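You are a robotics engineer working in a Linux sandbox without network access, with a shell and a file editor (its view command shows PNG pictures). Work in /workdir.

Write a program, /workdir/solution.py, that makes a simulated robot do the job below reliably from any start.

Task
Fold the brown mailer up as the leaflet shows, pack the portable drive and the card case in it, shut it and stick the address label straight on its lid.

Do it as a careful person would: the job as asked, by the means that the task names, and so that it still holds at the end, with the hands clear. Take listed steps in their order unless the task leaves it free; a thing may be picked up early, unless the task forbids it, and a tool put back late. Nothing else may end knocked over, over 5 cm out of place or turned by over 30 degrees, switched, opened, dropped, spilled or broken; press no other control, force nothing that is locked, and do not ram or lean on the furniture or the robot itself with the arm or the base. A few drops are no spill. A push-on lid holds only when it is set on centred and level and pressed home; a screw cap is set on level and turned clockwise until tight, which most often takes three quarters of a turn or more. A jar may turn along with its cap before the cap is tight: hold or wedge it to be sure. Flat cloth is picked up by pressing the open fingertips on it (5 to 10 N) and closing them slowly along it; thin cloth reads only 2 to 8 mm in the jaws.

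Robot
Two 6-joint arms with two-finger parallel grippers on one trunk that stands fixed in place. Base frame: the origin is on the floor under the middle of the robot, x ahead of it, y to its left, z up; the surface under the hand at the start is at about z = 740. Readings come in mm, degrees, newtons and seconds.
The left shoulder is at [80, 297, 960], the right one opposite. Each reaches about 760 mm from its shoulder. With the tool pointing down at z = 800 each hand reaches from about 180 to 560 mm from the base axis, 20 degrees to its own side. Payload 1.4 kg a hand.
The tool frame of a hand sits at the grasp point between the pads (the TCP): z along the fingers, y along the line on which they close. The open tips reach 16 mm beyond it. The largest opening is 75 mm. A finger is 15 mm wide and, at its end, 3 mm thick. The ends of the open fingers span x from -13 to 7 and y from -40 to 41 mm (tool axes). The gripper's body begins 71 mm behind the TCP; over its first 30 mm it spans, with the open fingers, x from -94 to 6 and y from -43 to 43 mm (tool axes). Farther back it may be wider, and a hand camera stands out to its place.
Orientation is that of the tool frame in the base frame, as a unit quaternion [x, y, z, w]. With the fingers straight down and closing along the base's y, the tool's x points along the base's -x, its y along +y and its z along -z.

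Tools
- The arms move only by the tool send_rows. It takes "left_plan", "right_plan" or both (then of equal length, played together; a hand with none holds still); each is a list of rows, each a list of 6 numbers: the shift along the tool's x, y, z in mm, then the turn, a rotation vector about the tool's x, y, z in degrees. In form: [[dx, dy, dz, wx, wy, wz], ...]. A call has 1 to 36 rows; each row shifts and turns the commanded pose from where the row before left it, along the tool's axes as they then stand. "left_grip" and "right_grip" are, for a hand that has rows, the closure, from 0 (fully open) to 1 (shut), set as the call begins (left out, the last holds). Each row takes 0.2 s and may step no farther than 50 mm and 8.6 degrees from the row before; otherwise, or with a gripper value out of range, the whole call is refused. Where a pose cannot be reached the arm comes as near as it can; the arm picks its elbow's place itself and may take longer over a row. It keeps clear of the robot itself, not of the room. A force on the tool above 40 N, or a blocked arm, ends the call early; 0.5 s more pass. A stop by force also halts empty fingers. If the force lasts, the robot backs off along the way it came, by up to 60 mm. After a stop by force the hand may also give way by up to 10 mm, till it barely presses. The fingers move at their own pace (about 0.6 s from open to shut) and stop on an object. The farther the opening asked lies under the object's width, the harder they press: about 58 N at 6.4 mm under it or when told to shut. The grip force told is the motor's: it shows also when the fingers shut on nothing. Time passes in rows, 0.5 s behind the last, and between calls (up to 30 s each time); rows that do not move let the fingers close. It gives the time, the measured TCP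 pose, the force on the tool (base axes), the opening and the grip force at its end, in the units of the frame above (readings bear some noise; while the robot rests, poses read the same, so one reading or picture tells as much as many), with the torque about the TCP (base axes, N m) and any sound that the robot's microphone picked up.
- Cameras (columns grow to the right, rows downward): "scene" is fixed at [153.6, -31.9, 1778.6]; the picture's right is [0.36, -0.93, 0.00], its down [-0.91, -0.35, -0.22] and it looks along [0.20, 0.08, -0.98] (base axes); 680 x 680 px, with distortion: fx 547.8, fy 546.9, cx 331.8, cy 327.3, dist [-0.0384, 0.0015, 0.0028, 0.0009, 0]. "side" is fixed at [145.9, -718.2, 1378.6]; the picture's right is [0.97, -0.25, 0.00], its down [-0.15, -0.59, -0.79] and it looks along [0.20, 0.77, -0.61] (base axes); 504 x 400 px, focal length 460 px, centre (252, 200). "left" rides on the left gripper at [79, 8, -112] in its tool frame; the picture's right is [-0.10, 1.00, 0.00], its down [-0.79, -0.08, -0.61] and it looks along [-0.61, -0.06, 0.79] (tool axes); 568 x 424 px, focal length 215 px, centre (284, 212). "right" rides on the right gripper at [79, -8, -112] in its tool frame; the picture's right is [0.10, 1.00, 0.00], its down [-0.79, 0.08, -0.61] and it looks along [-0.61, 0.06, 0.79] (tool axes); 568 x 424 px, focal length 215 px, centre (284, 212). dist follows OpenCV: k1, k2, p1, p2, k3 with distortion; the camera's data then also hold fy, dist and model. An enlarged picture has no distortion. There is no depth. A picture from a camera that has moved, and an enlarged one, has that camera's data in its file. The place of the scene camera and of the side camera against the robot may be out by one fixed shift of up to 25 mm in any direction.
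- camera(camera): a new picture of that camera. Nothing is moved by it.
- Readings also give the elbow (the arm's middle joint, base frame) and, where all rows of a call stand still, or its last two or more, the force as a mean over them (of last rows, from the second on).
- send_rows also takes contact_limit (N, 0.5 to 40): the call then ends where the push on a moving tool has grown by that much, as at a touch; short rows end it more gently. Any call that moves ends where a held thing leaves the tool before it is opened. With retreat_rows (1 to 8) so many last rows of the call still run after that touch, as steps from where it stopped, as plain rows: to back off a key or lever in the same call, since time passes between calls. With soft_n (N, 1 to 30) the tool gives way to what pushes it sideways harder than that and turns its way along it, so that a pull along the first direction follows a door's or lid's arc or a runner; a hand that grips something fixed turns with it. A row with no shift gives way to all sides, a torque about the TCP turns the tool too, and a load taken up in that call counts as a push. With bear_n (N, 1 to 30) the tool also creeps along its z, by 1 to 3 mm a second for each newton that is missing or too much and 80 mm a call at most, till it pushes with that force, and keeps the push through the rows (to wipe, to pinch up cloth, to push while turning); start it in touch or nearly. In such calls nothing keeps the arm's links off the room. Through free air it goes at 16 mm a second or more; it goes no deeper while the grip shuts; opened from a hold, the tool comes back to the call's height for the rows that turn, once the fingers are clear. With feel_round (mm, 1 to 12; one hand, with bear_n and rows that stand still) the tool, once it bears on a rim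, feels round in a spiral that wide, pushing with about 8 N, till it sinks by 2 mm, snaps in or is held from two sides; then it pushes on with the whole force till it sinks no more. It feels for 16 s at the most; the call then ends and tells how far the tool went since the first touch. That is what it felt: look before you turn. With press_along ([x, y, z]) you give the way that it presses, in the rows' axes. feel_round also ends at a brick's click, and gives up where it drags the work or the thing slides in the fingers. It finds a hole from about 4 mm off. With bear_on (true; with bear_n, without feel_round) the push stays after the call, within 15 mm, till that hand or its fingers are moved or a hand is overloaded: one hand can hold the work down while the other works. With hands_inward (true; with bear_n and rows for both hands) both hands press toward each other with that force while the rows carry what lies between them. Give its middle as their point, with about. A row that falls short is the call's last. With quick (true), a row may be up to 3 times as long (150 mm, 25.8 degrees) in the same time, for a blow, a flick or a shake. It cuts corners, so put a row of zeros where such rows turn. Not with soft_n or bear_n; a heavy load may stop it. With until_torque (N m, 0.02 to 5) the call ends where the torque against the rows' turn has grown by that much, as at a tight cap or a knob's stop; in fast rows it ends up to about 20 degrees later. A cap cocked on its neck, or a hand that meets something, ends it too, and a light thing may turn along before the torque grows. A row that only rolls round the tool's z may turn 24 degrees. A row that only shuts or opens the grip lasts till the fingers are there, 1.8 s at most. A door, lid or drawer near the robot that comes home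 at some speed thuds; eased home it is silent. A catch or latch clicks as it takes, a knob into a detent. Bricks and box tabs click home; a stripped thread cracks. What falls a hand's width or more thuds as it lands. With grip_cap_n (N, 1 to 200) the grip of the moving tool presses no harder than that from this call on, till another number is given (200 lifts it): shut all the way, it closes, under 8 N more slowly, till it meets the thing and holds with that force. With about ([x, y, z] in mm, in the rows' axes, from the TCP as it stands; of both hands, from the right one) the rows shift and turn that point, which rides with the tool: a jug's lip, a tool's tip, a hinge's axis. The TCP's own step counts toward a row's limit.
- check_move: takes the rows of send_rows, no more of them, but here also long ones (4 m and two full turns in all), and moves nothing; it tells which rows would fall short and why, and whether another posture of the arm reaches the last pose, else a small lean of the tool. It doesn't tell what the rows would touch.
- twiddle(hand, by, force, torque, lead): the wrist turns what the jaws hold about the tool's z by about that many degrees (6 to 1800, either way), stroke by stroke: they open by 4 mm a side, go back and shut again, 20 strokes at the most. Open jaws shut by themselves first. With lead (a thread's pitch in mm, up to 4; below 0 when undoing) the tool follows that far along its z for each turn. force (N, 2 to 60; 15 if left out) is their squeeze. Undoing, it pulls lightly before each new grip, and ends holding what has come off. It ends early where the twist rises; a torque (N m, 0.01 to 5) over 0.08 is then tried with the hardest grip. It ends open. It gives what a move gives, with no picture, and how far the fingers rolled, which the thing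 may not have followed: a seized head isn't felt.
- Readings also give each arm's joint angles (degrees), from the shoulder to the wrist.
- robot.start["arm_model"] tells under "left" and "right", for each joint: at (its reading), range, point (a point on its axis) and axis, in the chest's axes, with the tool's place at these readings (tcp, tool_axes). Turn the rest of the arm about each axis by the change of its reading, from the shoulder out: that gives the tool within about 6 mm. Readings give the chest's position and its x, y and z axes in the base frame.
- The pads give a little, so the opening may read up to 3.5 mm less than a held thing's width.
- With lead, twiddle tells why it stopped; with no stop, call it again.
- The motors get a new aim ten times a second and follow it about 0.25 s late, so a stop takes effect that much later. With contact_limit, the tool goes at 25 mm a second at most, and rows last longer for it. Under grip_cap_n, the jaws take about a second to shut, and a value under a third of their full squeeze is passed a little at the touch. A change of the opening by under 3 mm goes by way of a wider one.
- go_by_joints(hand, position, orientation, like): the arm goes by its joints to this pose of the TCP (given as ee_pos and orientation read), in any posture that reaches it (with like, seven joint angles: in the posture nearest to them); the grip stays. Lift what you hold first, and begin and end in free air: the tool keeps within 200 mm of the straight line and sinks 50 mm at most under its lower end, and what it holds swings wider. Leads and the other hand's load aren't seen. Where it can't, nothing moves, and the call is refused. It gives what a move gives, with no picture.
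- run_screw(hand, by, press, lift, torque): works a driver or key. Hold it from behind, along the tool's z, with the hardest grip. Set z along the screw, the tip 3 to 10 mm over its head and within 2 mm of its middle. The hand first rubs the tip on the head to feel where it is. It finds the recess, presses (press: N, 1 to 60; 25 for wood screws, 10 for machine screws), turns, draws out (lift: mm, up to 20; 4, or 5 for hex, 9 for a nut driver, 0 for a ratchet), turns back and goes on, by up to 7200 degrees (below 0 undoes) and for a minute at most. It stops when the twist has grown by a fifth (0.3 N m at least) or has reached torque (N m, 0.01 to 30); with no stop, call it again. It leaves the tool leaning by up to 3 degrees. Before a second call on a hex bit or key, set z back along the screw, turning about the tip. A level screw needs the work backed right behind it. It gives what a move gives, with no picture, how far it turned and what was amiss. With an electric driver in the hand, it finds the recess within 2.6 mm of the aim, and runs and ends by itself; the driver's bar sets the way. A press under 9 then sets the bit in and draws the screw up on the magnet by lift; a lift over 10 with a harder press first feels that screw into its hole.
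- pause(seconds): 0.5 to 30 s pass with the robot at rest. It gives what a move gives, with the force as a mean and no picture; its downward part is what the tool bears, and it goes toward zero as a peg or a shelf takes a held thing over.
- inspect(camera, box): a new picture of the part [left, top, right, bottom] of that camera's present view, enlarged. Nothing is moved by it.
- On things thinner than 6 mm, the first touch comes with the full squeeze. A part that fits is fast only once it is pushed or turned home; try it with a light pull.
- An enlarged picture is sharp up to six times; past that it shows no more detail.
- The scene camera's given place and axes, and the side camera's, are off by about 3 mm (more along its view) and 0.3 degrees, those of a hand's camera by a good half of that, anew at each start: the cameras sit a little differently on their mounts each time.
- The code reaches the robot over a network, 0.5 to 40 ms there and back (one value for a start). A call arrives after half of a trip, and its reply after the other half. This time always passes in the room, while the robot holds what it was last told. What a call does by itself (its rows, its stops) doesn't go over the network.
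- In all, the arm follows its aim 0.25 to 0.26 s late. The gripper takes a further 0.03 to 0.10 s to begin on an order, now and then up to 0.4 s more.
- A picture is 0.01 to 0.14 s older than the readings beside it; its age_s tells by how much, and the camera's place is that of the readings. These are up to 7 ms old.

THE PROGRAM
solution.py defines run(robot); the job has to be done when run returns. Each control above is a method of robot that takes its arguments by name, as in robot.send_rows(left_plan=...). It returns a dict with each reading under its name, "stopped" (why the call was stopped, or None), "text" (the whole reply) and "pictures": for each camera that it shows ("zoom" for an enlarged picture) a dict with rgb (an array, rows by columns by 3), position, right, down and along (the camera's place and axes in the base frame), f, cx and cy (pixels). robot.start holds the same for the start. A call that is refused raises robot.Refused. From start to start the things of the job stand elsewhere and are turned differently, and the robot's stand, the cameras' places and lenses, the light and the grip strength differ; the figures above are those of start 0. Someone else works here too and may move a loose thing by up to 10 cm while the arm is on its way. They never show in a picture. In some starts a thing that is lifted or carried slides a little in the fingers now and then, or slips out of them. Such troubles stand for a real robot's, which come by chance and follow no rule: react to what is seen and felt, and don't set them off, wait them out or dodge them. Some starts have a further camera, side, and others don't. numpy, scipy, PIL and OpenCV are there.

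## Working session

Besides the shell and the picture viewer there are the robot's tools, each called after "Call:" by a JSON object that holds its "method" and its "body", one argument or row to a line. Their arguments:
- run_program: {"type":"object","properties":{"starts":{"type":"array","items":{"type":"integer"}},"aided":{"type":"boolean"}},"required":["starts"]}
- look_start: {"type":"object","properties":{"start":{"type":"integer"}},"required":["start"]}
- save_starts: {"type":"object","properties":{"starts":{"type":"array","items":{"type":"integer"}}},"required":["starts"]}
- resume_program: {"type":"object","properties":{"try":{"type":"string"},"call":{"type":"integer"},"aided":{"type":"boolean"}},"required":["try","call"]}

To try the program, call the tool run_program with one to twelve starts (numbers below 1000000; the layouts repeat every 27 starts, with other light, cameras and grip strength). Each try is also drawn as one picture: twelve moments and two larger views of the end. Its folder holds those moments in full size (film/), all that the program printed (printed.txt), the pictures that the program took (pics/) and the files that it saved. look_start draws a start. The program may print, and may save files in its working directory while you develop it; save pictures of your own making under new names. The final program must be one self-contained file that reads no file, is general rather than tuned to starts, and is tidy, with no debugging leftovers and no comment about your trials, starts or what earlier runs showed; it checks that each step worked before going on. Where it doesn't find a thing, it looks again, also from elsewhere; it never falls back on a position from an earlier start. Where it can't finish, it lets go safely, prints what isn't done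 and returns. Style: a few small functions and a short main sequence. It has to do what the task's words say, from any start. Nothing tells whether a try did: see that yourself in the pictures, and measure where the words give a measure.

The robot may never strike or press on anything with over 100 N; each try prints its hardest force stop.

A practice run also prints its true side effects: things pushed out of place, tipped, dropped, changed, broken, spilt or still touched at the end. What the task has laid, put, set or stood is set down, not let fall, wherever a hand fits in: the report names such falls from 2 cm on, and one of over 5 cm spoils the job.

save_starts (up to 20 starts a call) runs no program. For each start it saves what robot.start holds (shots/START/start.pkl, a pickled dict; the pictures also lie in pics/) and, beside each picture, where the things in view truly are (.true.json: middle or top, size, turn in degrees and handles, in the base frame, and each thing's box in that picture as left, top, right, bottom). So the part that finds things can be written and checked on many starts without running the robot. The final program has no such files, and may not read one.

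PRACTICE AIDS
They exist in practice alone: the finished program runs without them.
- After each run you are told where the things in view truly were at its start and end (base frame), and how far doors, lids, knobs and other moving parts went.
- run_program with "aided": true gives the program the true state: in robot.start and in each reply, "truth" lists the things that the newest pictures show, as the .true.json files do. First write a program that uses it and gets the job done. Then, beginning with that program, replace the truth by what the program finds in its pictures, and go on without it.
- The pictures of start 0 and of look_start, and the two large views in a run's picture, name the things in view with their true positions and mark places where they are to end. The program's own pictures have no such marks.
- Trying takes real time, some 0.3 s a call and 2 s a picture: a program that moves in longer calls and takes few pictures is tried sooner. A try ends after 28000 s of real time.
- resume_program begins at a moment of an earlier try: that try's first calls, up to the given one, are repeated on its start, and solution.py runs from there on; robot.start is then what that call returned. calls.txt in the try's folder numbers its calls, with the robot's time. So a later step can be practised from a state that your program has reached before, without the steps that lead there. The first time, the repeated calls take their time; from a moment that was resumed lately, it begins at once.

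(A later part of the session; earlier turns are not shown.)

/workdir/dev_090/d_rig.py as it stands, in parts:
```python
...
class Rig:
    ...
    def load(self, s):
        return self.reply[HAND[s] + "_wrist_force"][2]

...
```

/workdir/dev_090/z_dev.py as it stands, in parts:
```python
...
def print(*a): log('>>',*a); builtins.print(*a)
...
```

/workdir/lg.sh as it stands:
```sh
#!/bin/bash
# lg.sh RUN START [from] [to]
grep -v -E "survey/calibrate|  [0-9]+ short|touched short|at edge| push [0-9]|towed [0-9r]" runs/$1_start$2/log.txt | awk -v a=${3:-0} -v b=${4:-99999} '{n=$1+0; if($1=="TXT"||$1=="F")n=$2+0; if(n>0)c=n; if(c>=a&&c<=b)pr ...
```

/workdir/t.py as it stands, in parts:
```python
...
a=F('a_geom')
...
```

```bash
cd /workdir && cat dev/d_rig.py; ./lg.sh 091 158 | tail -70 | cut -c1-220
```

```text
# ---------------------------------------------------------------- the robot, and what it believes

FAULTS = {1: slice(0, 19), -1: slice(19, 38), "scene": slice(38, 44), "mailer": slice(44, 47)}
FAR, FOUND = 50.0, 0.5


class Rig:
    """Moves the hands to true poses; keeps one Gaussian belief about the arms' faults, the scene camera's
    and the mailer's place, and refines it with every picture."""

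    def __init__(self, robot):
        self.robot, self.reply = robot, robot.start
        self.scene = View(robot.start["pictures"]["scene"])
        self.aim = {s: self.reading(s) for s in HAND}
        self.cov = block_diag(fault_prior(1), fault_prior(-1), np.diag([12, 12, 12, 0.3, 0.3, 0.3, 30, 30, 10]) ** 2)
        self.mean = np.zeros(len(self.cov))
        self.angles = {name: 0.0 for name in PANELS if name != "floor"}
        self.clicks, self.packed, self.rests, self.places = 0, set(), {}, {}

    @property
    def mailer(self):
        return on_table(*self.mean[FAULTS["mailer"]])

    def reading(self, s):
        quaternion = self.reply[HAND[s] + "_orientation"]
        return pose(self.reply[HAND[s] + "_ee_pos"], Rotation.from_quat(quaternion).as_matrix())

    def opening(self, s):
        return self.reply[HAND[s] + "_grip_width"]

    def load(self, s):
        return self.reply[HAND[s] + "_wrist_force"][2]

    def felt(self, s):
        """The force on a hand in the mailer's axes, mirrored for the right one."""
        return self.reply[HAND[s] + "_wrist_force"] @ self.mailer[:3, :3] * (1, s, 1)

    def short(self, s, T):
        """How far a hand's fingertips are from where T has them."""
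        return apply(T, TIP) - apply(self.where(s), TIP)

    def corrected(self, s, T):
        """Where a hand truly is when it reads T."""
        return nudged(T, fault_effects(s, T) @ self.mean[FAULTS[s]], T[:3, 3])

    def aim_for(self, s, T):
        aim = T
        for _ in range(3):
            aim = aim @ inv(self.corrected(s, aim)) @ T
        return aim

    def where(self, s):
        return self.corrected(s, self.reading(s))

    def aimed(self, s):
        return self.corrected(s, self.aim[s])

    def room(self, s, poses, opening=0.0):
        """The arm keeps clear of the chest by its readings, so both these and its true poses need room."""
        return room(s, poses + [self.aim_for(s, T) for T in poses], opening)

    def within_reach(self, s, T, axis=Y, wanted=6.0):
        """T, turned about this axis through the fingertips by as little as the arm needs."""
        poses = [about(apply(T, TIP), axis * lean) @ T for lean in sorted(range(-30, 31, 2), key=abs)]
        return roomiest(poses, lambda option: self.room(s, [option]), wanted)[0]

    def at(self, s, x, y, z, heading=0.0, lean_x=0.0, lean_y=0.0):
        """A pose in the mailer's frame, given as for the left hand and mirrored for the right."""
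        return self.within_reach(s, self.mailer @ hand(x, s * y, z, s * heading, lean_x, s * lean_y), self.mailer[:3, 1])

    def row_poses(self, paths, step):
        """Poses, row by row, through each hand's waypoints; the hands pass their waypoints together."""
        last = {s: hand_values(self.aim[s]) for s in paths}
        poses = {s: [] for s in paths}
        for i in range(max(map(len, paths.values()))):
            goal = {s: hand_values(feasible(s, path[min(i, len(path) - 1)])) for s, path in paths.items()}
            change = np.array([goal[s] - last[s] for s in paths])
            turning = np.hypot(change[:, 3], np.linalg.norm(change[:, 4:], axis=1)).max()
            n = int(max(np.linalg.norm(change[:, :3], axis=1).max() / step, turning / 6.5)) + 1
            for s in paths:
                poses[s] += [feasible(s, hand(*values)) for values in np.linspace(last[s], goal[s], n + 1)[1:]]
            last = goal
        return poses

    def play(self, poses, **orders):
        """Sends one call's rows. Returns why they were stopped, if they were."""
        for s, path in poses.items():
            rows = [inv(a) @ b for a, b in zip([self.aim[s]] + path, path)]
            orders[HAND[s] + "_plan"] = [np.r_[row[:3, 3], turn_of(row)].round(4).tolist() for row in rows]
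        pressed = {s: self.reading(s) for s in HAND if self.load(s) > 10}
        try:
            self.reply = self.robot.send_rows(**orders)
        except self.robot.Refused as refusal:
            raise Stuck(str(refusal))
        self.aim.update({s: path[-1] for s, path in poses.items()})
        self.clicks += self.reply["text"].count("click")
        shortfalls = [float(mm) for mm in re.findall(r"short by ([\d.]+) mm", self.reply["text"])]
        if self.reply["stopped"] or max(shortfalls, default=0) > 10:
            self.aim = {s: pressed.get(s, self.reading(s)) for s in HAND}
            return self.reply["stopped"] or "a hand fell short of its aim"

    def move(self, paths, step=40, grip=None, wait=0, carrying=False, **orders):
        """Takes each hand along its path in rows of this many mm, after setting its grip."""
        poses = self.row_poses({s: [self.aim_for(s, T) for T in path] for s, path in paths.items()}, step)
        for s in paths:
            poses[s] += [poses[s][-1]] * wait
            if grip is not None:
                orders[HAND[s] + "_grip"] = float(grip)
        idle, slips = {s: [self.aim[s]] for s in HAND if s not in paths}, 0
        while any(poses.values()):
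            stop = self.play({s: path[:36] for s, path in poses.items()}, **orders)
            if not stop:
                poses = {s: path[36:] for s, path in poses.items()}
            elif "left the tool" in stop and not carrying and slips < 8:
                row, slips = int(re.search(r"row (\d+)|$", stop)[1] or 1), slips + 1
                poses = self.row_poses({**idle, **{s: path[min(row, len(path)) - 1:] for s, path in poses.items()}}, 12)
            else:
                raise Stuck(stop)

    def reach(self, s, T, **options):
        """Moves to T in free air, and makes up for what the joints' friction leaves."""
        self.move({s: [T]}, **options)
        for _ in range(2):
            if np.linalg.norm(self.short(s, T)) > 2:
                self.move({s: [pose(0.8 * self.short(s, T)) @ self.aimed(s)]}, step=3, carrying=options.get("carrying", False))

    def grip(self, s, closure, force=200):
        aims = dict(self.aim)
        if self.play({s: [self.aim[s]] * 5}, grip_cap_n=force, **{HAND[s] + "_grip": float(closure)}):
            self.play(self.row_poses({s: [T] for s, T in aims.items()}, 12))

    def touch(self, s, T, start=7.0, lowest=-9.0, stride=2.0, **options):
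        """Lowers the hand from above T till it bears on something. Returns T at the height of that touch."""
        for height in np.arange(start, lowest, -stride):
            self.move({s: [pose(height * Z) @ T]}, step=15, **options)
            if self.load(s) > 4.5:
                break
        return pose((self.where(s)[2, 3] - T[2, 3]) * Z) @ T

    def pushing(self, s, T, force, part=TIP):
        """The aim at which this part of the hand, held at T, presses with this force (mailer's axes, mirrored)."""
        point = apply(T, part)
        return nudged(T, give(s, T, self.mailer[:3, :3] @ (vec(1, s, 1) * force), point), point)

    def bearing(self, s, force, counter=(0, 0)):
        """The aim at which a hand that rests on the mailer presses it down, and counters the other one's push."""
        T, part = self.rests[s]
        return self.pushing(s, T, (*counter, -force), part)

    def settle(self, *hands):
        """The record of a command drifts in contact and is lost at a stop; in free air the command is about where the hand is."""
        for s in hands:
            off = inv(self.aim[s]) @ self.reading(s)
            self.aim[s] = self.aim[s] @ pose(0.7 * off[:3, 3], turn(0.7 * turn_of(off)))

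    def view(self, camera, centre=None, radius=None):
        """A new picture of a hand's camera or of the scene camera, which may be enlarged round a point."""
        name = HAND.get(camera, camera)
        if radius and camera == "scene":
            half = radius * self.scene.f[0] / np.linalg.norm(centre - self.scene.T[:3, 3])
            middle = np.clip(self.scene.project(centre), half, np.array(self.scene.rgb.shape[1::-1]) - half)
            box = np.r_[middle - half, middle + half].round().astype(int).tolist()
            view = View(self.robot.inspect(camera=name, box=box)["pictures"]["zoom"])
        else:
            view = View(self.robot.camera(camera=name)["pictures"][name])
        view.camera, view.read = camera, view.T
        view.pivot = (self.reading(camera) if camera in HAND else view.T)[:3, 3]
        view.effects = np.zeros((6, len(self.mean)))
        view.effects[:, FAULTS[camera]] = fault_effects(camera, self.reading(camera), True) if camera in HAND else np.eye(6)
        view.T = nudged(view.read, view.effects @ self.mean, view.pivot)
        for s in HAND:
            parts = arm_parts(s, self.where(s), self.opening(s))
            view.hide(parts[:6] if s == camera else parts, 5)
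        view.hide([CHEST], 5)
        return view

    def first_guess(self, views, angles):
        """Searches each view for the mailer. Returns the shifts of the cameras and of the mailer that explain it."""
        believed = self.mean[FAULTS["mailer"]]
        found = [find_mailer(view, believed, angles, (132, 132, 36)) for view in views]
        best = max(zip(found, views), key=lambda f: f[0][0] + 0.2 * (f[1].camera == "scene"))[0][1]
        shifts = []
        for view, (share, place) in zip(views, found):
            D = on_table(*best) @ inv(on_table(*place)) if share > 0.3 else np.eye(4)
            shifts += [apply(D, view.pivot) - view.pivot, turn_of(D)]
        return np.concatenate(shifts + [best - believed])

    def fit(self, views, guesses, moved, crease):
        """The best fit among the guesses, and among all angles of this crease if one is named:
        its evidence, the share of the outline found, and the new belief."""
        cov = self.cov.copy()
        cov[FAULTS["mailer"], FAULTS["mailer"]] += np.diag([moved, moved, moved / 3]) ** 2
        H = np.vstack([view.effects for view in views] + [np.eye(len(cov))[FAULTS["mailer"]]])
        play = [vec(0.8, 0.8, 0.8, 0.35, 0.35, 0.25) * (1 if view.camera in HAND else 0.05) for view in views]
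        spread = H @ cov @ H.T + np.diag(np.r_[np.concatenate(play), 0, 0, 0] ** 2)
        poses = folded({**self.angles, **guesses[0]})
        bent = [12 if any(name in guess for guess in guesses) else 3 if poses[name][2, 2] < 0.97 else 1 for name in self.angles]
        prior, gain = block_diag(spread, np.diag(bent) ** 2), cov @ H.T @ np.linalg.inv(spread)
        expected, n = H @ self.mean, len(H)

        def placed(x):
            z = expected + x[:n]
            return [inv(nudged(v.read, z[6 * i:6 * i + 6], v.pivot)) @ on_table(*z[-3:]) for i, v in enumerate(views)]

        def refined(angles, start, spans):
            def bent_by(x):
                return {name: angles[name] + change for name, change in zip(self.angles, x[n:])}

            fit = fit_outline(views, lambda x: (placed(x), folded(bent_by(x))), prior, spans, np.r_[start, [0] * len(bent)])
            return *fit, bent_by(fit[2])

        start = self.first_guess(views, {**self.angles, **guesses[0]}) if moved >= FAR else np.zeros(n)
        fits = [refined({**self.angles, **guess}, start, (20, 12, 7, 4, 2.5, 2)) for guess in guesses]
        if crease:
            *_, x, _, angles = max(fits, key=first)
            trials = [{**angles, crease: angle} for angle in range(-25, 116, 5)]
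            fits.append(refined(max(trials, key=lambda trial: rough_evidence(views, placed(x), folded(trial))), x[:n], (5, 3, 2)))
        evidence, share, x, left, angles = max(fits, key=first)
        return evidence, share, self.mean + gain @ x[:n], cov - gain @ (spread - left[:n, :n]) @ gain.T, angles

    def look(self, cameras, *guesses, moved=3.0, crease=None):
        """Fits the mailer to new pictures. It may have moved by so much, and the creases that the guesses name
        may be far off their last angles. Tells whether it was found."""
        centre = apply(self.mailer, (np.interp(self.angles["back"], (0, 90), (90, 20)), 0, 40))
        views = [self.view(camera, centre, 320) for camera in cameras]
        evidence, share, *belief = self.fit(views, guesses or [{}], moved, crease)
        if share < 0.8 and moved < FAR:
            far = self.fit(views, guesses or [{}], FAR, crease)
            share, *belief = far[1:] if far[0] > evidence + 40 else (share, *belief)
        found = share > FOUND; keep(self, views, share)
        if found:
            self.mean, self.cov, self.angles = belief
        return found
566 (95, 32, 0, 2) r at 34 88 38 0 -47 2 lag -8 9 -9 F 0 -0 2 w 28.2
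  TXT 569 close_side/latch_side stopped in row 6 (right hand): the held thing left the tool; the commanded pose is now the measured one
  TXT 594 close_side/latch_side heard: click, click
603 look close_sides q0.94 box 403 33 -0 err -0 -1 -0 tR=81(seen 70) oR=90 feR=90(seen 86) iR=98(seen 104) 
620 look curl_side/bring q0.94 box 409 -15 -2 err -0 -2 0 tR=81(seen 71) iR=98(seen 104) 
629 look pin_floor/hold_down q0.94 box 409 -15 -2 err -0 -2 0 iR=98(seen 104) tR=81(seen 71) front=84 beR=90 
654 look close_sides/close_side q0.95 box 409 -14 -2 err -1 -1 0 iL=5 tR=81(seen 72) iR=99(seen 104) 
663 look pin_floor/hold_down q0.95 box 410 -14 -2 err -0 -1 0 iR=99(seen 104) tR=81(seen 72) 
688 look close_sides/close_side q0.93 box 410 -14 -2 err -0 -2 0 iL=25 tR=81(seen 72) iR=99(seen 105) 
697 look pin_floor/hold_down q0.93 box 410 -14 -2 err -1 -2 0 iR=99(seen 105) tR=81(seen 72) 
714 look close_side/flatten_side q0.94 box 410 -14 -2 err -1 -2 0 iL=12 tR=80(seen 73) iR=99(seen 105) 
724 look pin_floor/hold_down q0.96 box 411 -14 -2 err -0 -2 0 iR=99(seen 105) tR=80(seen 73) 
745 (88, 58, 28, 7) l at 27 90 54 -0 -45 28 lag -11 8 -14 F 1 -0 4 w 28.4
746 (90, 50, 20, 6) l at 26 89 47 -0 -45 21 lag -9 8 -11 F -1 1 3 w 28.4
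747 (92, 41, 10, 4) l at 27 89 40 -0 -45 11 lag -5 7 -8 F -1 -0 2 w 28.4
748 (95, 32, 0, 2) l at 31 91 35 -0 -46 1 lag -5 5 -6 F 2 -2 1 w 27.6
  TXT 749 close_side/latch_side stopped in row 2 (left hand): the held thing left the tool; the commanded pose is now the measured one
  TXT 752 close_side/latch_side stopped in row 7 (left hand): the held thing left the tool; the commanded pose is now the measured one
  TXT 765 close_side/latch_side heard: click, click
776 look close_sides q0.93 box 412 -15 -2 err -1 -1 -0 tR=80(seen 73) tL=84(seen 73) feL=90(seen 84) oL=90 feR=90(seen 86) iR=99(seen 105) iL=95(seen 100) 
== 5 packing 776 t=1185 real 1269 cpu 51
795 look pack/bring q0.92 box 367 -21 -3 err -0 -2 0 tL=84(seen 72) tR=80(seen 72) feL=90(seen 84) iL=95(seen 100) beL=90(seen 84) iR=99(seen 105) 
798 drive 1 0.94 [622.  243.5   2. ] true ([625.0, 243.0, 749.0], 1.0)
800 drive 1 0.93 [622.  242.9   2. ] true ([625.0, 243.0, 749.0], 1.0)
807 gripped l at 242 275 5 5 -36 -3 lag 1 0 1 F -2 0 1 w 53.9
815 set l at 3 -28 10 -0 -36 -0 lag 1 0 -1 F -0 1 -0 w 60.4
818 drive in box 0.95 [374.7 -49.8  -2.6] true ([375.0, -51.0, 752.0], -3.0)
821 card case 1 0.96 [561.9 305.7  -1. ] true ([564.0, 307.0, 748.0], 178.0)
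823 card case 1 0.95 [561.2 305.1  -1. ] true ([564.0, 307.0, 748.0], 178.0)
830 gripped l at 180 334 7 1 -28 -1 lag -1 1 -1 F 1 0 -1 w 45.2
  TXT 831 put_in/carry stopped in row 14 (left hand): the held thing left the tool; the commanded pose is now the measured one
>> Backing off, as stopped in row 14 (left hand): the held thing left the tool; the commanded pose is now the measured one.
832 stuck  box 367 -21 -3 err -0 -2 0  
839 card case in box -0.36 [336.4   3.2   0.4] true ([453.0, 260.0, 748.0], 178.0)
841 card case in box -0.32 [338.3  62.7  18.4] true ([453.0, 260.0, 748.0], 178.0)
845 look pack/inside_box q0.89 box 367 -21 -3 err -0 -2 0 tL=84(seen 73) feL=90(seen 84) iL=95(seen 100) beL=90(seen 84) tR=80(seen 72) iR=99(seen 105) 
847 card case scene 0.95 [452.  257.3  -2. ] true ([453.0, 260.0, 748.0], 178.0)
850 card case 1 0.96 [451.9 258.7  -2. ] true ([453.0, 260.0, 748.0], 178.0)
852 card case 1 0.95 [452.5 258.6  -3. ] true ([453.0, 260.0, 748.0], 178.0)
859 gripped l at 74 283 6 -0 -28 0 lag -1 1 -0 F -0 -0 3 w 45.1
868 set l at 3 36 7 -0 -28 0 lag 1 -1 -0 F -0 -1 0 w 52.4
871 card case in box 0.92 [371.   13.8  -2.7] true ([370.0, 14.0, 751.0], 178.0)
875 look pack q0.93 box 367 -21 -3 err -0 -2 0 tR=80(seen 72) iR=99(seen 105) beL=90(seen 83) tL=84(seen 72) iL=95(seen 100) feL=90(seen 83) 
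== 6 folding the lid's flap and wings 875 t=1299 real 1361 cpu 55
885 look pin_load/hold_down q0.92 box 367 -22 -3 err 0 -3 0 iR=99(seen 105) tR=80(seen 72) iL=95(seen 100) feL=90(seen 83) tL=84(seen 72) 
888 pinched l at 82 51 209 -88 6 42 lag 1 0 1 F 1 1 2 w 1.9
900 look fold_lid q0.94 box 367 -21 -3 err -0 -2 0 tL=84(seen 72) tR=80(seen 71) feL=90(seen 83) iL=95(seen 99) iR=99(seen 105) 
910 look pin_load/hold_down q0.92 box 368 -21 -2 err -0 -3 1 iR=99(seen 105) tR=80(seen 71) iL=95(seen 99) feL=90(seen 83) tL=84(seen 71) 
926 look fold_lid q0.95 box 366 -19 -1 err -1 -2 -0 wL=16 tL=84(seen 71) tR=80(seen 71) feL=90(seen 83) iL=96(seen 99) beL=90(seen 82) iR=100(seen 105) 
937 look pin_load/hold_down q0.95 box 378 -17 3 err -1 -3 -0 iR=100(seen 105) tR=80(seen 72) back=91 feL=90(seen 83) iL=96(seen 99) tL=84(seen 71) 
>> Backing off, as the mailer has been moved.
938 stuck  box 378 -17 3 err -1 -3 -0  
946 look fold_lid q0.96 box 377 -18 2 err -0 -2 0 tL=84(seen 71) tR=80(seen 71) feL=90(seen 83) iL=96(seen 99) iR=100(seen 105) beL=90(seen 82) 
957 look pin_load/hold_down q0.94 box 388 -15 6 err -1 -3 -1 iR=100(seen 105) tR=80(seen 71) feL=90(seen 83) iL=96(seen 99) tL=84(seen 70) 
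>> Backing off, as the mailer has been moved.
958 stuck  box 388 -15 6 err -1 -3 -1  
966 look fold_lid q0.95 box 387 -15 6 err -0 -2 -0 tL=84(seen 70) tR=80(seen 71) iL=96(seen 99) feL=90(seen 83) beL=90(seen 83) iR=100(seen 105) 
  TXT 967 drag/plant stopped in row 13 (left hand): the force on the tool passed its limit at 40 N (the readings are from after the stop); the commanded pose is now the m
>> Backing off, as stopped in row 13 (left hand): the force on the tool passed its limit at 40 N (the readings are from after the stop); the commanded pose is now the mea
968 stuck  box 387 -15 6 err -5 70 -3 lid=3 
976 look crimp_wing/bring q0.93 box 391 -87 9 err -0 -1 0 tR=80(seen 71) feR=90(seen 85) iR=100(seen 105) flap=65 
996 look crimp_wing/bring q0.93 box 402 -191 15 err -0 -1 -0 tR=80(seen 71) feR=90(seen 85) iR=100(seen 105) tL=83(seen 69) 
  TXT 997 drag/plant left hand out of reach, approached as far as the arm can: row 12 (row 12: the arm would meet the other arm; short by 25.0 mm and 4.0 degrees)
>> Backing off, as a hand fell short of its aim.
998 stuck  box 402 -191 15 err -0 -1 -0  
  TXT 999 withdraw/withdraw the left forearm leant on something, up to 6 N
1006 look crimp_wing/bring q0.92 box 401 -191 15 err -1 -1 -0 tL=83(seen 69) tR=80(seen 71) feR=90(seen 84) beL=90(seen 84) feL=90(seen 85) 
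1025 look crimp_wing/bring q0.94 box 373 -74 6 err -1 -1 0 tR=80(seen 71) feR=90(seen 85) iR=100(seen 105) tL=83(seen 68) 
1026 end  box 373 -74 6 err -1 -1 0  
>> Not done: folding the lid's flap and wings the mailer cannot be slid to where there is room call 1026 real 1573
```

```bash
cd /workdir && ls runs 2>/dev/null | tail -3; cat v.py; cat lg.sh; d=$(ls -d */091* 2>/dev/null | head -1); echo $d; ls | head -80
```

```text
091_start185
091_start186
091_start188
"""v.py run pattern cols scale: montage of a run's saved pictures"""
import sys,glob,cv2,numpy as np
d=sorted(glob.glob('/workdir/runs/%03d_start%s'%(int(sys.argv[1].split(':')[0]),(sys.argv[1].split(':')+['*'])[1])))[0]
fs=sum([sorted(glob.glob(d+'/'+p+'.jpg')) for p in sys.argv[2].split(',')],[]); cols=int(sys.argv[3]); W=int(sys.argv[4]); ims=[]
for f in fs:
    i=cv2.imread(f); i=cv2.resize(i,None,fx=W/i.shape[1],fy=W/i.shape[1],interpolation=cv2.INTER_AREA); cv2.putText(i,f.split('/')[-1][:-4],(3,14),0,0.45,(0,255,255),1); ims.append(i)
rows=[ims[k:k+cols] for k in range(0,len(ims),cols)]
M=np.vstack([np.hstack([np.pad(i,((0,max(j.shape[0] for j in r)-i.shape[0]),(0,0),(0,0))) for i in r]+[np.zeros((max(j.shape[0] for j in r),W*(cols-len(r)),3),np.uint8)]) for r in rows])
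cv2.imwrite('/workdir/m.png',M)
#!/bin/bash
# lg.sh RUN START [from] [to]
grep -v -E "survey/calibrate|  [0-9]+ short|touched short|at edge| push [0-9]|towed [0-9r]" runs/$1_start$2/log.txt | awk -v a=${3:-0} -v b=${4:-99999} '{n=$1+0; if($1=="TXT"||$1=="F")n=$2+0; if(n>0)c=n; if(c>=a&&c<=b)print}' | cut -c1-170
runs/091_start136
blocks.pkl
build.py
cal.pkl
cala.pkl
calb.pkl
cl.py
dev
dev_089
dev_090
dev_ctx12
dev_ctx14
dev_ctx15
dev_ctx8
ed.py
ends.py
final_090.py
geo.py
leaf.pkl
lg.sh
m.png
m2.png
mk.sh
mont.py
p.sh
pics
rect.py
runs
seq.py
shots
show.py
solution.py
st.py
start0
t.py
t2.py
t3.py
tab.py
v.py
```

```bash
cd /workdir && python3 v.py 091:158 'r09[1-7]*,o09[1-7]*' 4 480 && echo ok
```

```text
ok
```

View /workdir/m.png

```text
read_image /workdir/m.png failed: ret.returncode=1, ret.stderr=b'convert: the picture is 1920x4800 pixels; each side may be at most 4096\n'
```

```bash
cd /workdir && ls runs/091_start158 | grep -E "^[ro]09[0-9]" | head -50; sed -n 1,200p dev/z_dev.py
```

```text
o0900_scene.jpg
o0909_1.jpg
o0910_scene.jpg
o0924_1.jpg
o0925_-1.jpg
o0926_scene.jpg
o0936_1.jpg
o0937_scene.jpg
o0944_1.jpg
o0945_-1.jpg
o0946_scene.jpg
o0956_1.jpg
o0957_scene.jpg
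o0964_1.jpg
o0965_-1.jpg
o0966_scene.jpg
o0974_1.jpg
o0975_-1.jpg
o0976_scene.jpg
o0994_1.jpg
o0995_-1.jpg
o0996_scene.jpg
r0900_scene.jpg
r0909_1.jpg
r0910_scene.jpg
r0924_1.jpg
r0925_-1.jpg
r0926_scene.jpg
r0936_1.jpg
r0937_scene.jpg
r0938_scene.jpg
r0944_1.jpg
r0945_-1.jpg
r0946_scene.jpg
r0956_1.jpg
r0957_scene.jpg
r0958_scene.jpg
r0964_1.jpg
r0965_-1.jpg
r0966_scene.jpg
r0968_scene.jpg
r0974_1.jpg
r0975_-1.jpg
r0976_scene.jpg
r0994_1.jpg
r0995_-1.jpg
r0996_scene.jpg
r0998_scene.jpg


# ================================================================ development harness
import sys, pickle, os, glob, time, traceback, builtins
np.set_printoptions(precision=1, suppress=True, linewidth=200)
LOGF=open('log.txt','w',buffering=1); T0=time.time()
def log(*a): builtins.print(*a,file=LOGF)
def print(*a): log('>>',*a); builtins.print(*a)
SHORT={'front wall':'front','back wall':'back','lid':'lid','tuck flap':'flap'}
for _s,_n in ((1,'left '),(-1,'right ')):
    SHORT.update({_n+'front ear':('front ear',_s),_n+'back ear':('back ear',_s),_n+'lid wing':('wing',_s),_n+'outer wall':('outer',_s),_n+'wall top':('top',_s),_n+'inner wall':('inner',_s)})
def nm(k): return k if isinstance(k,str) else ''.join(w[0] for w in k[0].split())+('L' if k[1]>0 else 'R')
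def caller():
    return '/'.join([f.name for f in traceback.extract_stack() if f.name in globals() and f.name not in ('run','attempt','fold','go','caller','log','say','tr','peek','report','dev_look','dev_see','see','confirm','dev_attempt','_attempt')][-2:])
class Counter:
    def __init__(s,robot,n=0): s.r=robot; s.n=n; s.start=robot.start; s.Refused=robot.Refused; s.truth={}; s.fresh={}
    def __getattr__(s,name):
        f=getattr(s.r,name)
        def call(**kw):
            r=f(**kw); s.n+=1
            for l in r.get('text','').split('\n'):
                if name not in ('camera','inspect') and not l.startswith(('time_s','left_','right_','chest','left joints allow','right joints allow','truth','stops so far')) and 'mean' not in l and l.strip(): log('  TXT',s.n,caller(),l[:200])
            if 'left_wrist_force' in r and max(np.linalg.norm(r[h+'_wrist_force']) for h in ('left','right'))>35: log('  F',s.n,caller(),*[np.round(r[h+'_wrist_force']).astype(int) for h in ('left','right')])
            if r.get('pictures'):
                for t in r.get('truth',[]): s.truth[t['name']]=t; s.fresh[t['name']]=t
            return r
        return call
def true_angles(d): return {SHORT[k[13:]]:t['now'] for k,t in d.items() if k[13:] in SHORT and 'now' in t}
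def report(rig,tag='',share=None):
    R=rig.robot; ta=true_angles(R.fresh); m=R.fresh.get('brown mailer'); R.fresh={}; last=R.__dict__.setdefault('last',{})
    wrong=lambda k: share is not None and k in ta and abs(ta[k]-rig.angles[k])>3.5
    keys=[k for k in ta if wrong(k) or abs(ta[k]-last.get(k,0))>2.5]; last.update({k:ta[k] for k in keys})
    log(R.n,tag,'' if share is None else 'q%.2f'%share,'' if not m else 'box %.0f %.0f %.0f err %.0f %.0f %.0f%s'%(*rig.mean[44:47],*(rig.mean[44:46]-m['centre'][:2]),wrap(rig.mean[46]-m['yaw']-90,180),' TILT%s'%m['tilt'] if m['tilt']>0 else ''),' '.join(('%s=%.0f(seen %.0f)'%(nm(k),ta[k],rig.angles[k]) if wrong(k) else '%s=%.0f'%(nm(k),ta[k])) for k in keys),'' if ta or share is None else ' '.join('%s~%.0f'%(nm(k),a) for k,a in rig.angles.items() if abs(a)>3))
def overlay(rig,v):
    im=v.rgb[...,::-1].astype(np.float32); im=np.clip(im*110/im.mean(),0,255).astype(np.uint8)
    poses=folded(rig.angles); T=inv(v.T)@rig.mailer
    for n,p in PANELS.items():
        P=apply(T@poses[n],p[3])
        if P[:,2].min()>10: cv2.polylines(im,[(np.clip(v.pixels(P),-5000,5000)*16).astype(np.int32)],True,(0,255,0),1,cv2.LINE_AA,4)
    cs,_=cv2.findContours((v.clear<.5).astype(np.uint8),cv2.RETR_LIST,cv2.CHAIN_APPROX_SIMPLE); cv2.drawContours(im,cs,-1,(0,0,255),1)
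    return im
def state(rig):
    d={k:v for k,v in rig.__dict__.items() if k not in ('robot','views')}; d['n']=rig.robot.n; d['truth']=rig.robot.truth; d['job']=globals().get('JOBI',0)
    d['scene']={k:(v.shape if k=='rgb' else v) for k,v in rig.scene.__dict__.items() if k not in ('log','warmth','light','clear')}; d['reply']={k:v for k,v in rig.reply.items() if k!='pictures'}
    return d
_view=Rig.view
def dev_view(rig,*a,**k):
    v=_view(rig,*a,**k); v.n=rig.robot.n
    if not globals().get('MOCK'):
        im=v.rgb[...,::-1].astype(np.float32); cv2.imwrite('r%04d_%s.jpg'%(v.n,v.camera),np.clip(im*110/im.mean(),0,255).astype(np.uint8))
    return v
Rig.view=dev_view
_look=Rig.look
def dev_look(rig,cameras,*a,**kw):
    before=pickle.dumps(state(rig)); ok=_look(rig,cameras,*a,**kw); ta=true_angles(rig.robot.fresh); m=rig.robot.fresh.get('brown mailer'); report(rig,'look '+caller(),rig.share)
    for v in rig.views: cv2.imwrite('o%04d_%s.jpg'%(v.n,v.camera),overlay(rig,v))
    if ta: pickle.dump(dict(before=before,a=a,kw=kw,ta=ta,m=m,caller=caller(),views=[{k:(cv2.imencode('.png',x)[1] if k=='rgb' else np.packbits(x>.5) if k=='clear' else x) for k,x in v.__dict__.items() if k not in ('log','warmth','light')} for v in rig.views]),open('look%04d.pkl'%rig.robot.n,'wb'))
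    return ok
Rig.look=dev_look
_see=see
def see(rig,*a,**k):
    _see(rig,*a,**k); ck(rig)
def keep(rig,views,share): rig.views,rig.share=views,share
def peek(rig,tag='',cams=('scene',)):
    if globals().get('MOCK'): return
    for c in cams: rig.view(c,apply(rig.mailer,(20,0,40)),300)
    report(rig,tag)
def say(rig,s,tag='',*more):
    if isinstance(s,str):
        t=[t for k,t in rig.robot.truth.items() if s in k and k.count(' ')<2]
        return log(rig.robot.n,s,tag,'%.2f'%more[0],np.array(more[1]),'true',t and (t[0]['centre'],t[0]['yaw']))
    if globals().get('MOCK'): return
    v=hand_values(inv(rig.mailer)@rig.where(s))*[1,s,1,s,1,s]; a=hand_values(inv(rig.mailer)@rig.aimed(s))*[1,s,1,s,1,s]; I=lambda x:' '.join('%.0f'%y for y in x)
    if more: return log(rig.robot.n,' ',tag,'short','%.1f %.1f %.1f'%tuple(rig.short(s,more[0])@rig.mailer[:3,:3]*[1,s,1]),'F',I(rig.felt(s)),'other',I(rig.felt(-s)))
    log(rig.robot.n,tag,HAND[s][0],'at',I(v),'lag',I((a-v)[:3]),'F',I(rig.felt(s)),'w',rig.opening(s))
def tr(rig,s,tag):
    if globals().get('MOCK') or not TRACE: return
    peek(rig,'  %s F%s w%s'%(tag,[int(rig.load(k)) for k in HAND],[rig.opening(k) for k in HAND]),[s])
def ck(rig,name=None):
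    if not globals().get('MOCK'): pickle.dump(state(rig),open('ck_%s.pkl'%(name or rig.robot.n),'wb'))
def load_rig(robot):
    RESUME=None
    if robot.start.get('time_s',1)>0 and not globals().get('MOCK'):
        m=re.search(r'start(\d+)',os.getcwd()); RESUME=RESUMES[m[1]] if len(RESUMES)>1 else list(RESUMES.values())[0]
    if not RESUME:
        rig=Rig(Counter(robot)); rig.robot.truth={t['name']:t for t in robot.start.get('truth',[])}; return rig
    global JOBI
    d=pickle.load(open(RESUME,'rb')); JOBI=d.pop('job'); rig=Rig.__new__(Rig); rig.robot=Counter(robot,d.pop('n')); rig.robot.truth=d.pop('truth'); rig.__dict__.update(d); rig.packed=rig.packed if isinstance(rig.packed,set) else set(SLOTS) if rig.packed else set(); rig.rests={k:(T,TIP if (p==TIP).all() else BAR) for k,(T,p) in rig.rests.items()}
    rig.scene=View.__new__(View); rig.scene.__dict__.update(d['scene']); rig.scene.rgb=np.zeros(rig.scene.rgb,np.uint8); return rig
JOBI=0; FAILS=[0]
_withdraw=withdraw
def withdraw(rig):
    FAILS[0]+=1
    if FAILS[0]>MAXFAIL and not globals().get('MOCK'): raise Beaten('dev: too many failures')
    _withdraw(rig)
def run(robot):
    global JOBI
    rig=load_rig(robot)
    for JOBI in range(JOBI,min(len(JOB),UNTIL)):
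        what,step=JOB[JOBI]; log('==',JOBI,what,rig.robot.n,'t=%.0f real %.0f cpu %.0f'%(rig.reply['time_s'],time.time()-T0,time.process_time())); ck(rig,'job%d'%JOBI)
        try: need(any(attempt(rig,step) for _ in range(TRIES)),'step stuck',Beaten)
        except (Stuck,Beaten) as reason: peek(rig,'end'); print('Not done:',what,reason,'call',rig.robot.n,'real %.0f'%(time.time()-T0)); return
    JOBI+=1; ck(rig,'job%d'%JOBI); print('done: calls %d t=%.0f real %.0f cpu %.0f'%(rig.robot.n,rig.reply['time_s'],time.time()-T0,time.process_time()))
```

```bash
cd /workdir && python3 v.py 091:158 'r0909*,r0910*,r0924*,r0925*,r0926*,r0936*,r0937*,r0946*,r0957*,r0966*,r0968*,r0976*' 4 480; sed -n 1,2000p runs/091_start158/calls.txt | sed -n '909,938p' | cut -c1-200
```

```text
909 1347.6 s camera
910 1347.6 s inspect
911 1351.1 s send_rows
912 1354.9 s send_rows
913 1356.4 s send_rows
914 1357.6 s send_rows
915 1358.5 s send_rows
916 1359.5 s send_rows
917 1380.0 s pause
918 1383.6 s send_rows
919 1386.6 s send_rows
920 1388.3 s send_rows
921 1389.5 s send_rows
922 1391.6 s send_rows
923 1393.2 s send_rows
924 1393.2 s camera
925 1393.3 s camera
926 1393.4 s inspect
927 1396.4 s send_rows
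928 1399.0 s send_rows
929 1399.9 s send_rows
930 1400.7 s send_rows
931 1401.4 s send_rows
932 1402.2 s send_rows
933 1402.9 s send_rows
934 1403.7 s send_rows
935 1405.0 s send_rows
936 1405.1 s camera
937 1405.2 s inspect
938 1405.5 s inspect
```

View /workdir/m.png

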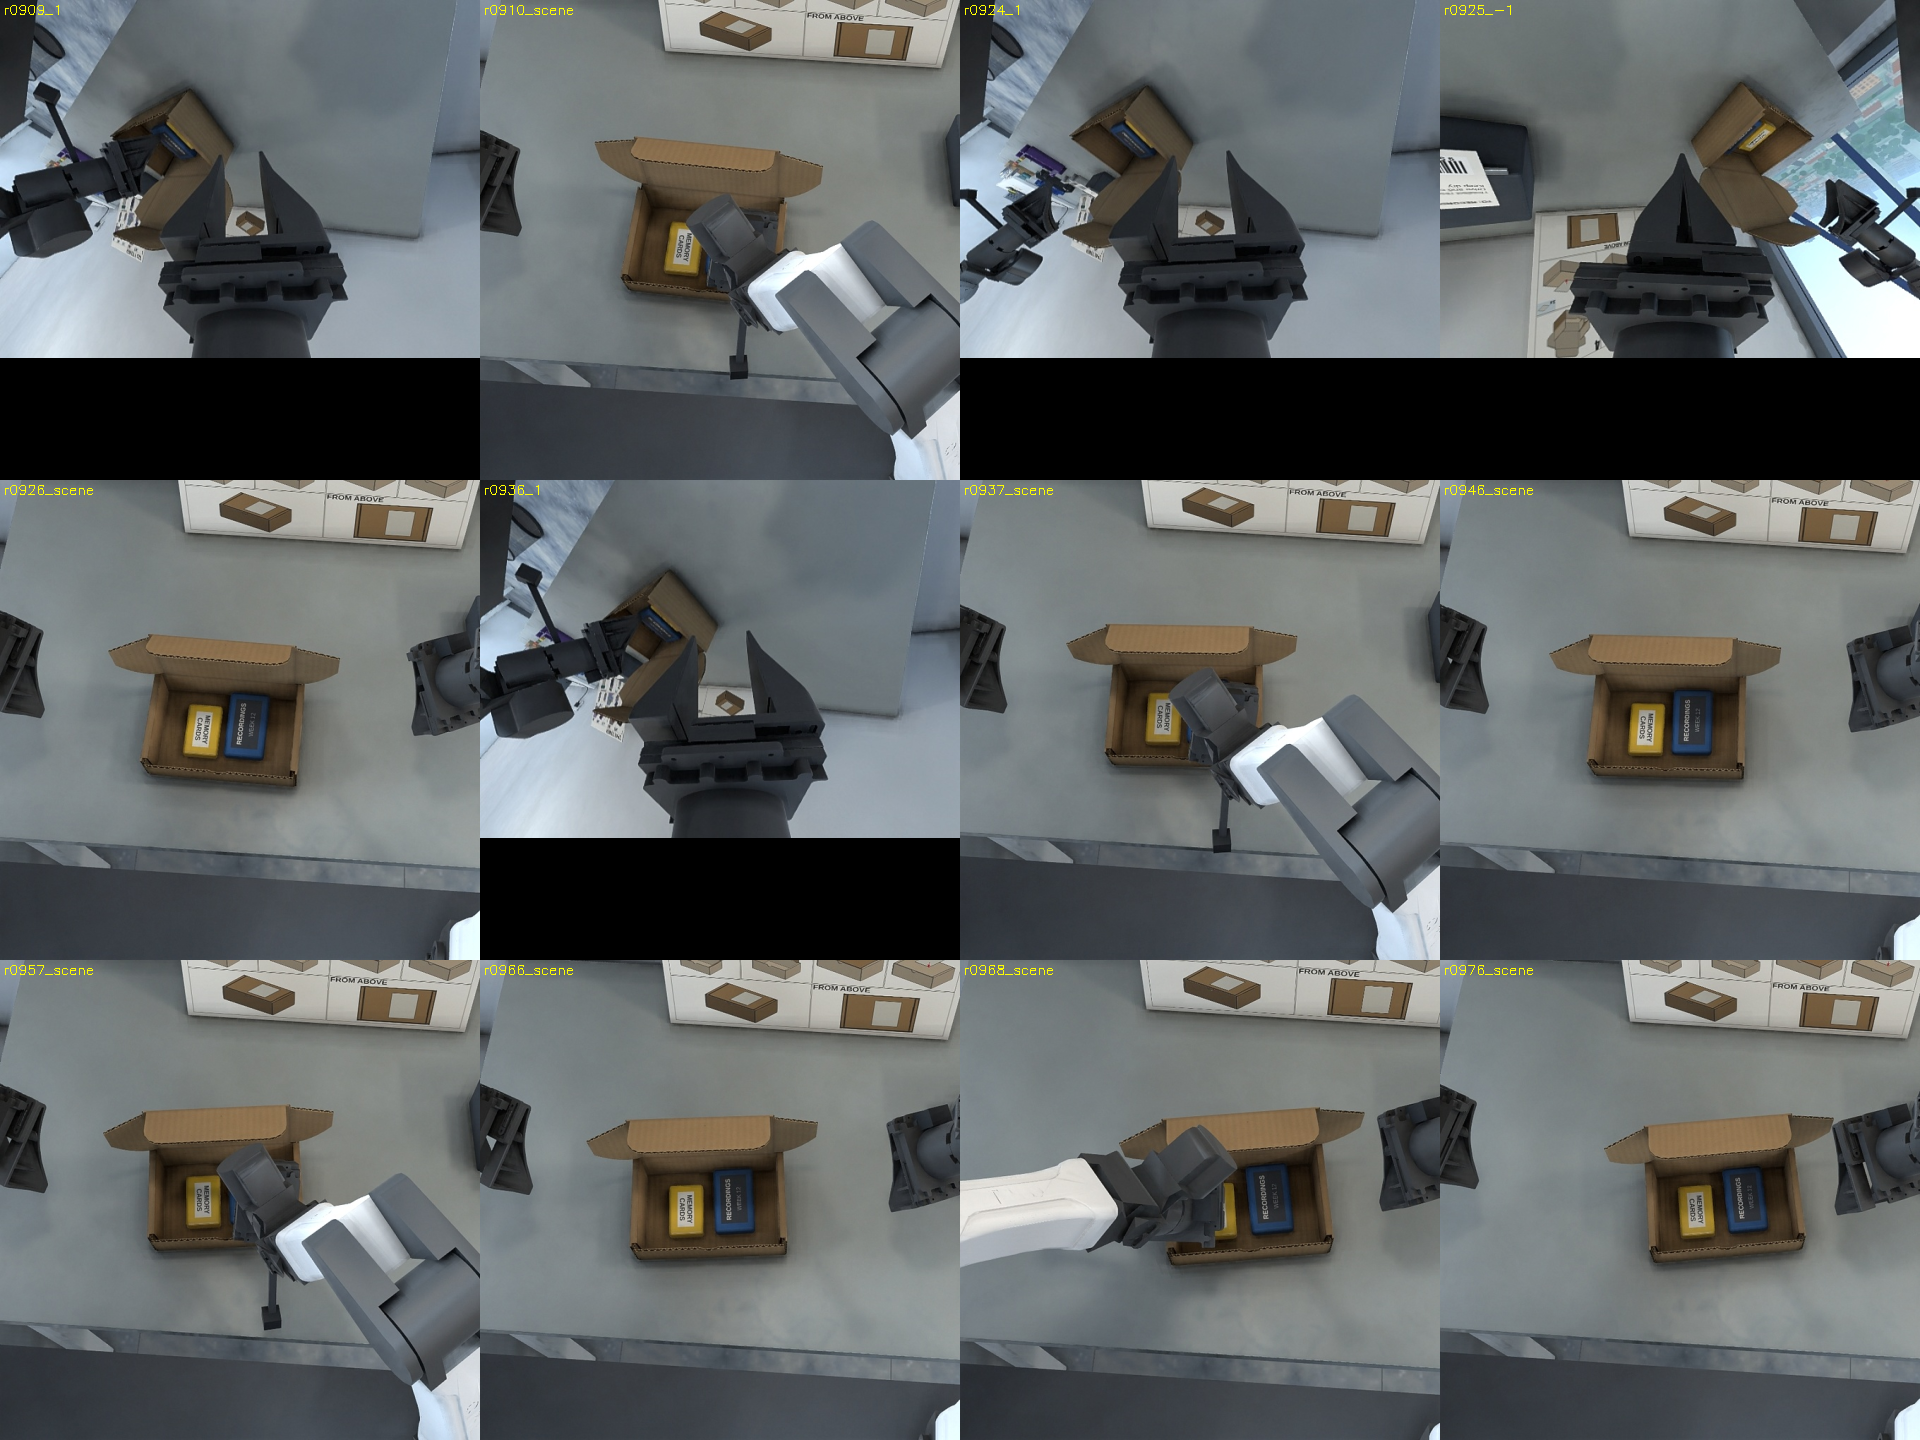

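```bash
cd /workdir && cat > /tmp/q.py <<'E'
import pickle,glob,sys,numpy as np
for d in sorted(glob.glob('runs/091_start*')):
    out=[]
    for f in sorted(glob.glob(d+'/look*.pkl')):
        L=pickle.load(open(f,'rb'))
        b=pickle.loads(L['before'])
        if b['job']==6:
            ta=L['ta']; a=b['angles']
            out.append('%s %s b%.0f l%.0f f%.0f w%.0f/%.0f (bel b%.0f l%.0f f%.0f) x%.0f y%.0f h%.0f'%(f[-8:-4],L['caller'][:8],ta.get('back',-99),ta.get('lid',-99),ta.get('flap',-99),ta.get(('wing',1),-99),ta.get(('wing',-1),-99),a['back'],a['lid'],a['flap'],*L['m']['centre'][:2],L['m']['yaw']+90))
    print(d); print('  '+'\n  '.join(out[:8]))
E
python3 /tmp/q.py | head -100
```

```text
runs/091_start136
  0784 pin_load b84 l-99 f-99 w-99/-99 (bel b84 l-0 f-0) x367 y-21 h-2
  0799 fold_lid b-99 l-99 f-99 w3/0 (bel b85 l-1 f-1) x367 y-21 h-2
  0809 pin_load b84 l2 f-99 w-99/-99 (bel b84 l2 f55) x367 y-21 h-2
  0825 fold_lid b-99 l-99 f-99 w101/0 (bel b84 l2 f55) x367 y-21 h-2
  0836 pin_load b86 l-2 f-99 w101/-99 (bel b86 l-1 f55) x367 y-21 h-2
  0852 fold_lid b-99 l-99 f-99 w101/102 (bel b86 l-1 f55) x368 y-21 h-2
runs/091_start137
  0853 pin_load b84 l-0 f-99 w-99/-99 (bel b85 l-1 f-0) x372 y-21 h-9
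  0868 fold_lid b-99 l-99 f-99 w3/0 (bel b85 l-1 f-0) x373 y-22 h-10
  0878 pin_load b84 l2 f-99 w-99/-99 (bel b84 l1 f56) x373 y-22 h-10
  0894 fold_lid b-99 l-99 f-99 w-99/0 (bel b84 l2 f56) x375 y-25 h-12
  0905 pin_load b84 l2 f-99 w101/-99 (bel b84 l2 f56) x375 y-25 h-12
  0921 fold_lid b-99 l-99 f-99 w101/104 (bel b84 l2 f56) x375 y-25 h-12
runs/091_start142
  0918 bend_fla b-99 l-99 f-99 w3/0 (bel b85 l-1 f0) x367 y-17 h1
  0934 bend_fla b-99 l-99 f-99 w3/0 (bel b85 l-1 f0) x365 y-17 h1
  0955 bend_fla b-99 l-99 f-99 w3/0 (bel b85 l-1 f-0) x352 y-15 h4
  0965 pin_load b85 l-0 f-99 w-99/-99 (bel b85 l-0 f0) x352 y-15 h4
  0980 fold_lid b-99 l-99 f-99 w3/0 (bel b85 l-0 f-0) x355 y-16 h3
  0991 pin_load b84 l2 f-99 w-99/-99 (bel b85 l2 f55) x355 y-16 h3
  1007 fold_lid b-99 l-99 f-99 w100/0 (bel b85 l2 f55) x355 y-16 h3
  1017 pin_load b87 l-2 f-99 w100/-99 (bel b87 l-1 f55) x355 y-16 h3
runs/091_start149
  0774 pin_load b84 l-0 f-99 w-99/-99 (bel b85 l-0 f-1) x368 y-25 h-3
  0789 fold_lid b-99 l-99 f-99 w2/0 (bel b85 l-1 f-1) x369 y-24 h-3
  0797 pin_load b84 l2 f-99 w-99/-99 (bel b84 l3 f53) x369 y-24 h-3
  0813 fold_lid b-99 l-99 f-99 w101/0 (bel b84 l3 f53) x370 y-24 h-3
  0824 pin_load b87 l-1 f-99 w101/-99 (bel b86 l1 f53) x370 y-24 h-3
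  0840 fold_lid b-99 l-99 f-99 w101/101 (bel b86 l0 f53) x370 y-24 h-3
runs/091_start151
  0894 pin_load b84 l-0 f-99 w-99/-99 (bel b85 l-1 f0) x370 y-20 h-8
  0909 fold_lid b-99 l-99 f-99 w3/0 (bel b85 l-1 f-0) x370 y-20 h-8
  0918 pin_load b84 l2 f-99 w-99/-99 (bel b85 l0 f58) x370 y-20 h-8
  0934 fold_lid b-99 l-99 f-99 w101/0 (bel b85 l1 f58) x370 y-20 h-8
  0943 pin_load b84 l-99 f-99 w-99/-99 (bel b85 l-2 f56) x370 y-20 h-8
  0959 fold_lid b-99 l-99 f-99 w101/0 (bel b85 l-1 f54) x370 y-20 h-8
  0970 pin_load b84 l-1 f-99 w101/-99 (bel b85 l-2 f56) x370 y-20 h-8
  0986 fold_lid b-99 l-99 f-99 w101/101 (bel b85 l-2 f57) x371 y-20 h-8
runs/091_start158
  0885 pin_load b84 l-99 f-99 w-99/-99 (bel b84 l-0 f-1) x367 y-19 h-3
  0900 fold_lid b-99 l-99 f-99 w-2/0 (bel b84 l-0 f-1) x367 y-19 h-3
  0910 pin_load b84 l2 f-99 w-99/-99 (bel b84 l2 f56) x368 y-18 h-3
  0926 fold_lid b-99 l-99 f-99 w16/0 (bel b84 l2 f56) x367 y-17 h-1
  0937 pin_load b91 l-0 f-99 w-99/-99 (bel b91 l0 f47) x379 y-14 h3
  0946 fold_lid b-99 l-99 f-99 w16/0 (bel b90 l1 f56) x377 y-16 h2
  0957 pin_load b91 l1 f-99 w-99/-99 (bel b91 l1 f57) x389 y-12 h7
  0966 fold_lid b-99 l-99 f-99 w16/0 (bel b90 l2 f64) x387 y-13 h6
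runs/091_start159
  0844 bend_fla b-99 l-99 f-99 w2/0 (bel b84 l0 f-1) x361 y-22 h-2
  0862 bend_fla b-99 l-99 f-99 w2/0 (bel b84 l0 f-1) x359 y-22 h-2
  0880 bend_fla b-99 l-99 f-99 w2/0 (bel b84 l0 f-1) x354 y-21 h0
  0888 pin_load b84 l-0 f-99 w-99/-99 (bel b84 l0 f-1) x354 y-21 h0
  0903 fold_lid b-99 l-99 f-99 w2/0 (bel b85 l-0 f-1) x355 y-22 h-1
  0911 pin_load b84 l0 f-99 w-99/-99 (bel b83 l1 f56) x355 y-22 h-1
  0927 fold_lid b-99 l-99 f-99 w101/0 (bel b84 l1 f56) x356 y-22 h-1
  0938 pin_load b85 l-2 f-99 w101/-99 (bel b85 l-1 f55) x356 y-22 h-1
runs/091_start160
  0805 pin_load b84 l-99 f-99 w-99/-99 (bel b84 l-0 f-0) x367 y-21 h-1
  0820 fold_lid b-99 l-99 f-99 w3/0 (bel b84 l-0 f-1) x368 y-22 h-1
  0830 pin_load b84 l2 f-99 w-99/-99 (bel b84 l2 f55) x368 y-22 h-1
  0846 fold_lid b-99 l-99 f-99 w101/0 (bel b83 l2 f55) x368 y-22 h-1
  0858 pin_load b85 l-0 f-99 w101/-99 (bel b84 l1 f54) x368 y-22 h-1
  0874 fold_lid b-99 l-99 f-99 w101/101 (bel b85 l0 f54) x368 y-22 h-1
runs/091_start161
  0939 pin_load b84 l-0 f-99 w-99/-99 (bel b85 l-0 f-1) x366 y-22 h-2
  0954 fold_lid b-99 l-99 f-99 w2/0 (bel b85 l-0 f-1) x366 y-22 h-2
  0961 pin_load b84 l2 f-99 w-99/-99 (bel b84 l2 f54) x366 y-22 h-2
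  0977 fold_lid b-99 l-99 f-99 w100/0 (bel b84 l2 f54) x367 y-22 h-2
  0988 pin_load b86 l-1 f-99 w100/-99 (bel b86 l-0 f54) x367 y-22 h-2
  1004 fold_lid b-99 l-99 f-99 w100/102 (bel b86 l-0 f54) x367 y-22 h-2
runs/091_start185
  0911 pin_load b84 l-99 f-99 w-99/-99 (bel b85 l-0 f-0) x364 y-20 h-4
  0926 fold_lid b-99 l-99 f-99 w3/0 (bel b85 l-1 f-0) x364 y-20 h-4
  0935 pin_load b84 l2 f-99 w-99/-99 (bel b84 l2 f57) x364 y-20 h-4
  0951 fold_lid b-99 l-99 f-99 w100/0 (bel b84 l2 f57) x366 y-22 h-5
  0963 pin_load b84 l1 f-99 w100/-99 (bel b85 l0 f57) x366 y-22 h-5
  0979 fold_lid b-99 l-99 f-99 w100/102 (bel b85 l0 f57) x366 y-22 h-5
runs/091_start186
  0719 bend_fla b-99 l-99 f-99 w2/0 (bel b84 l0 f0) x365 y-25 h1
  0736 bend_fla b-99 l-99 f-99 w2/0 (bel b84 l0 f1) x365 y-25 h1
  0753 bend_fla b-99 l-99 f-99 w2/0 (bel b84 l-0 f1) x360 y-24 h2
  0762 pin_load b84 l-0 f-99 w-99/-99 (bel b84 l-0 f1) x360 y-24 h2
  0777 fold_lid b-99 l-99 f-99 w2/0 (bel b84 l-0 f0) x362 y-26 h2
  0785 pin_load b84 l2 f-99 w-99/-99 (bel b84 l2 f56) x362 y-26 h2
  0801 fold_lid b-99 l-99 f-99 w101/0 (bel b84 l2 f56) x362 y-25 h2
  0811 pin_load b86 l-1 f-99 w101/-99 (bel b85 l0 f56) x362 y-25 h2
runs/091_start188
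  0897 pin_load b84 l-0 f-99 w-99/-99 (bel b84 l-0 f-0) x368 y-22 h-8
  0912 fold_lid b-99 l-99 f-99 w3/0 (bel b84 l0 f-0) x368 y-23 h-8
  0922 pin_load b84 l1 f-99 w-99/-99 (bel b84 l2 f56) x368 y-23 h-8
  0938 fold_lid b-99 l-99 f-99 w101/0 (bel b84 l2 f56) x368 y-23 h-8
  0950 pin_load b85 l-1 f-99 w101/-99 (bel b86 l-1 f56) x368 y-23 h-8
  0966 fold_lid b-99 l-99 f-99 w101/101 (bel b85 l-0 f56) x368 y-23 h-8
```

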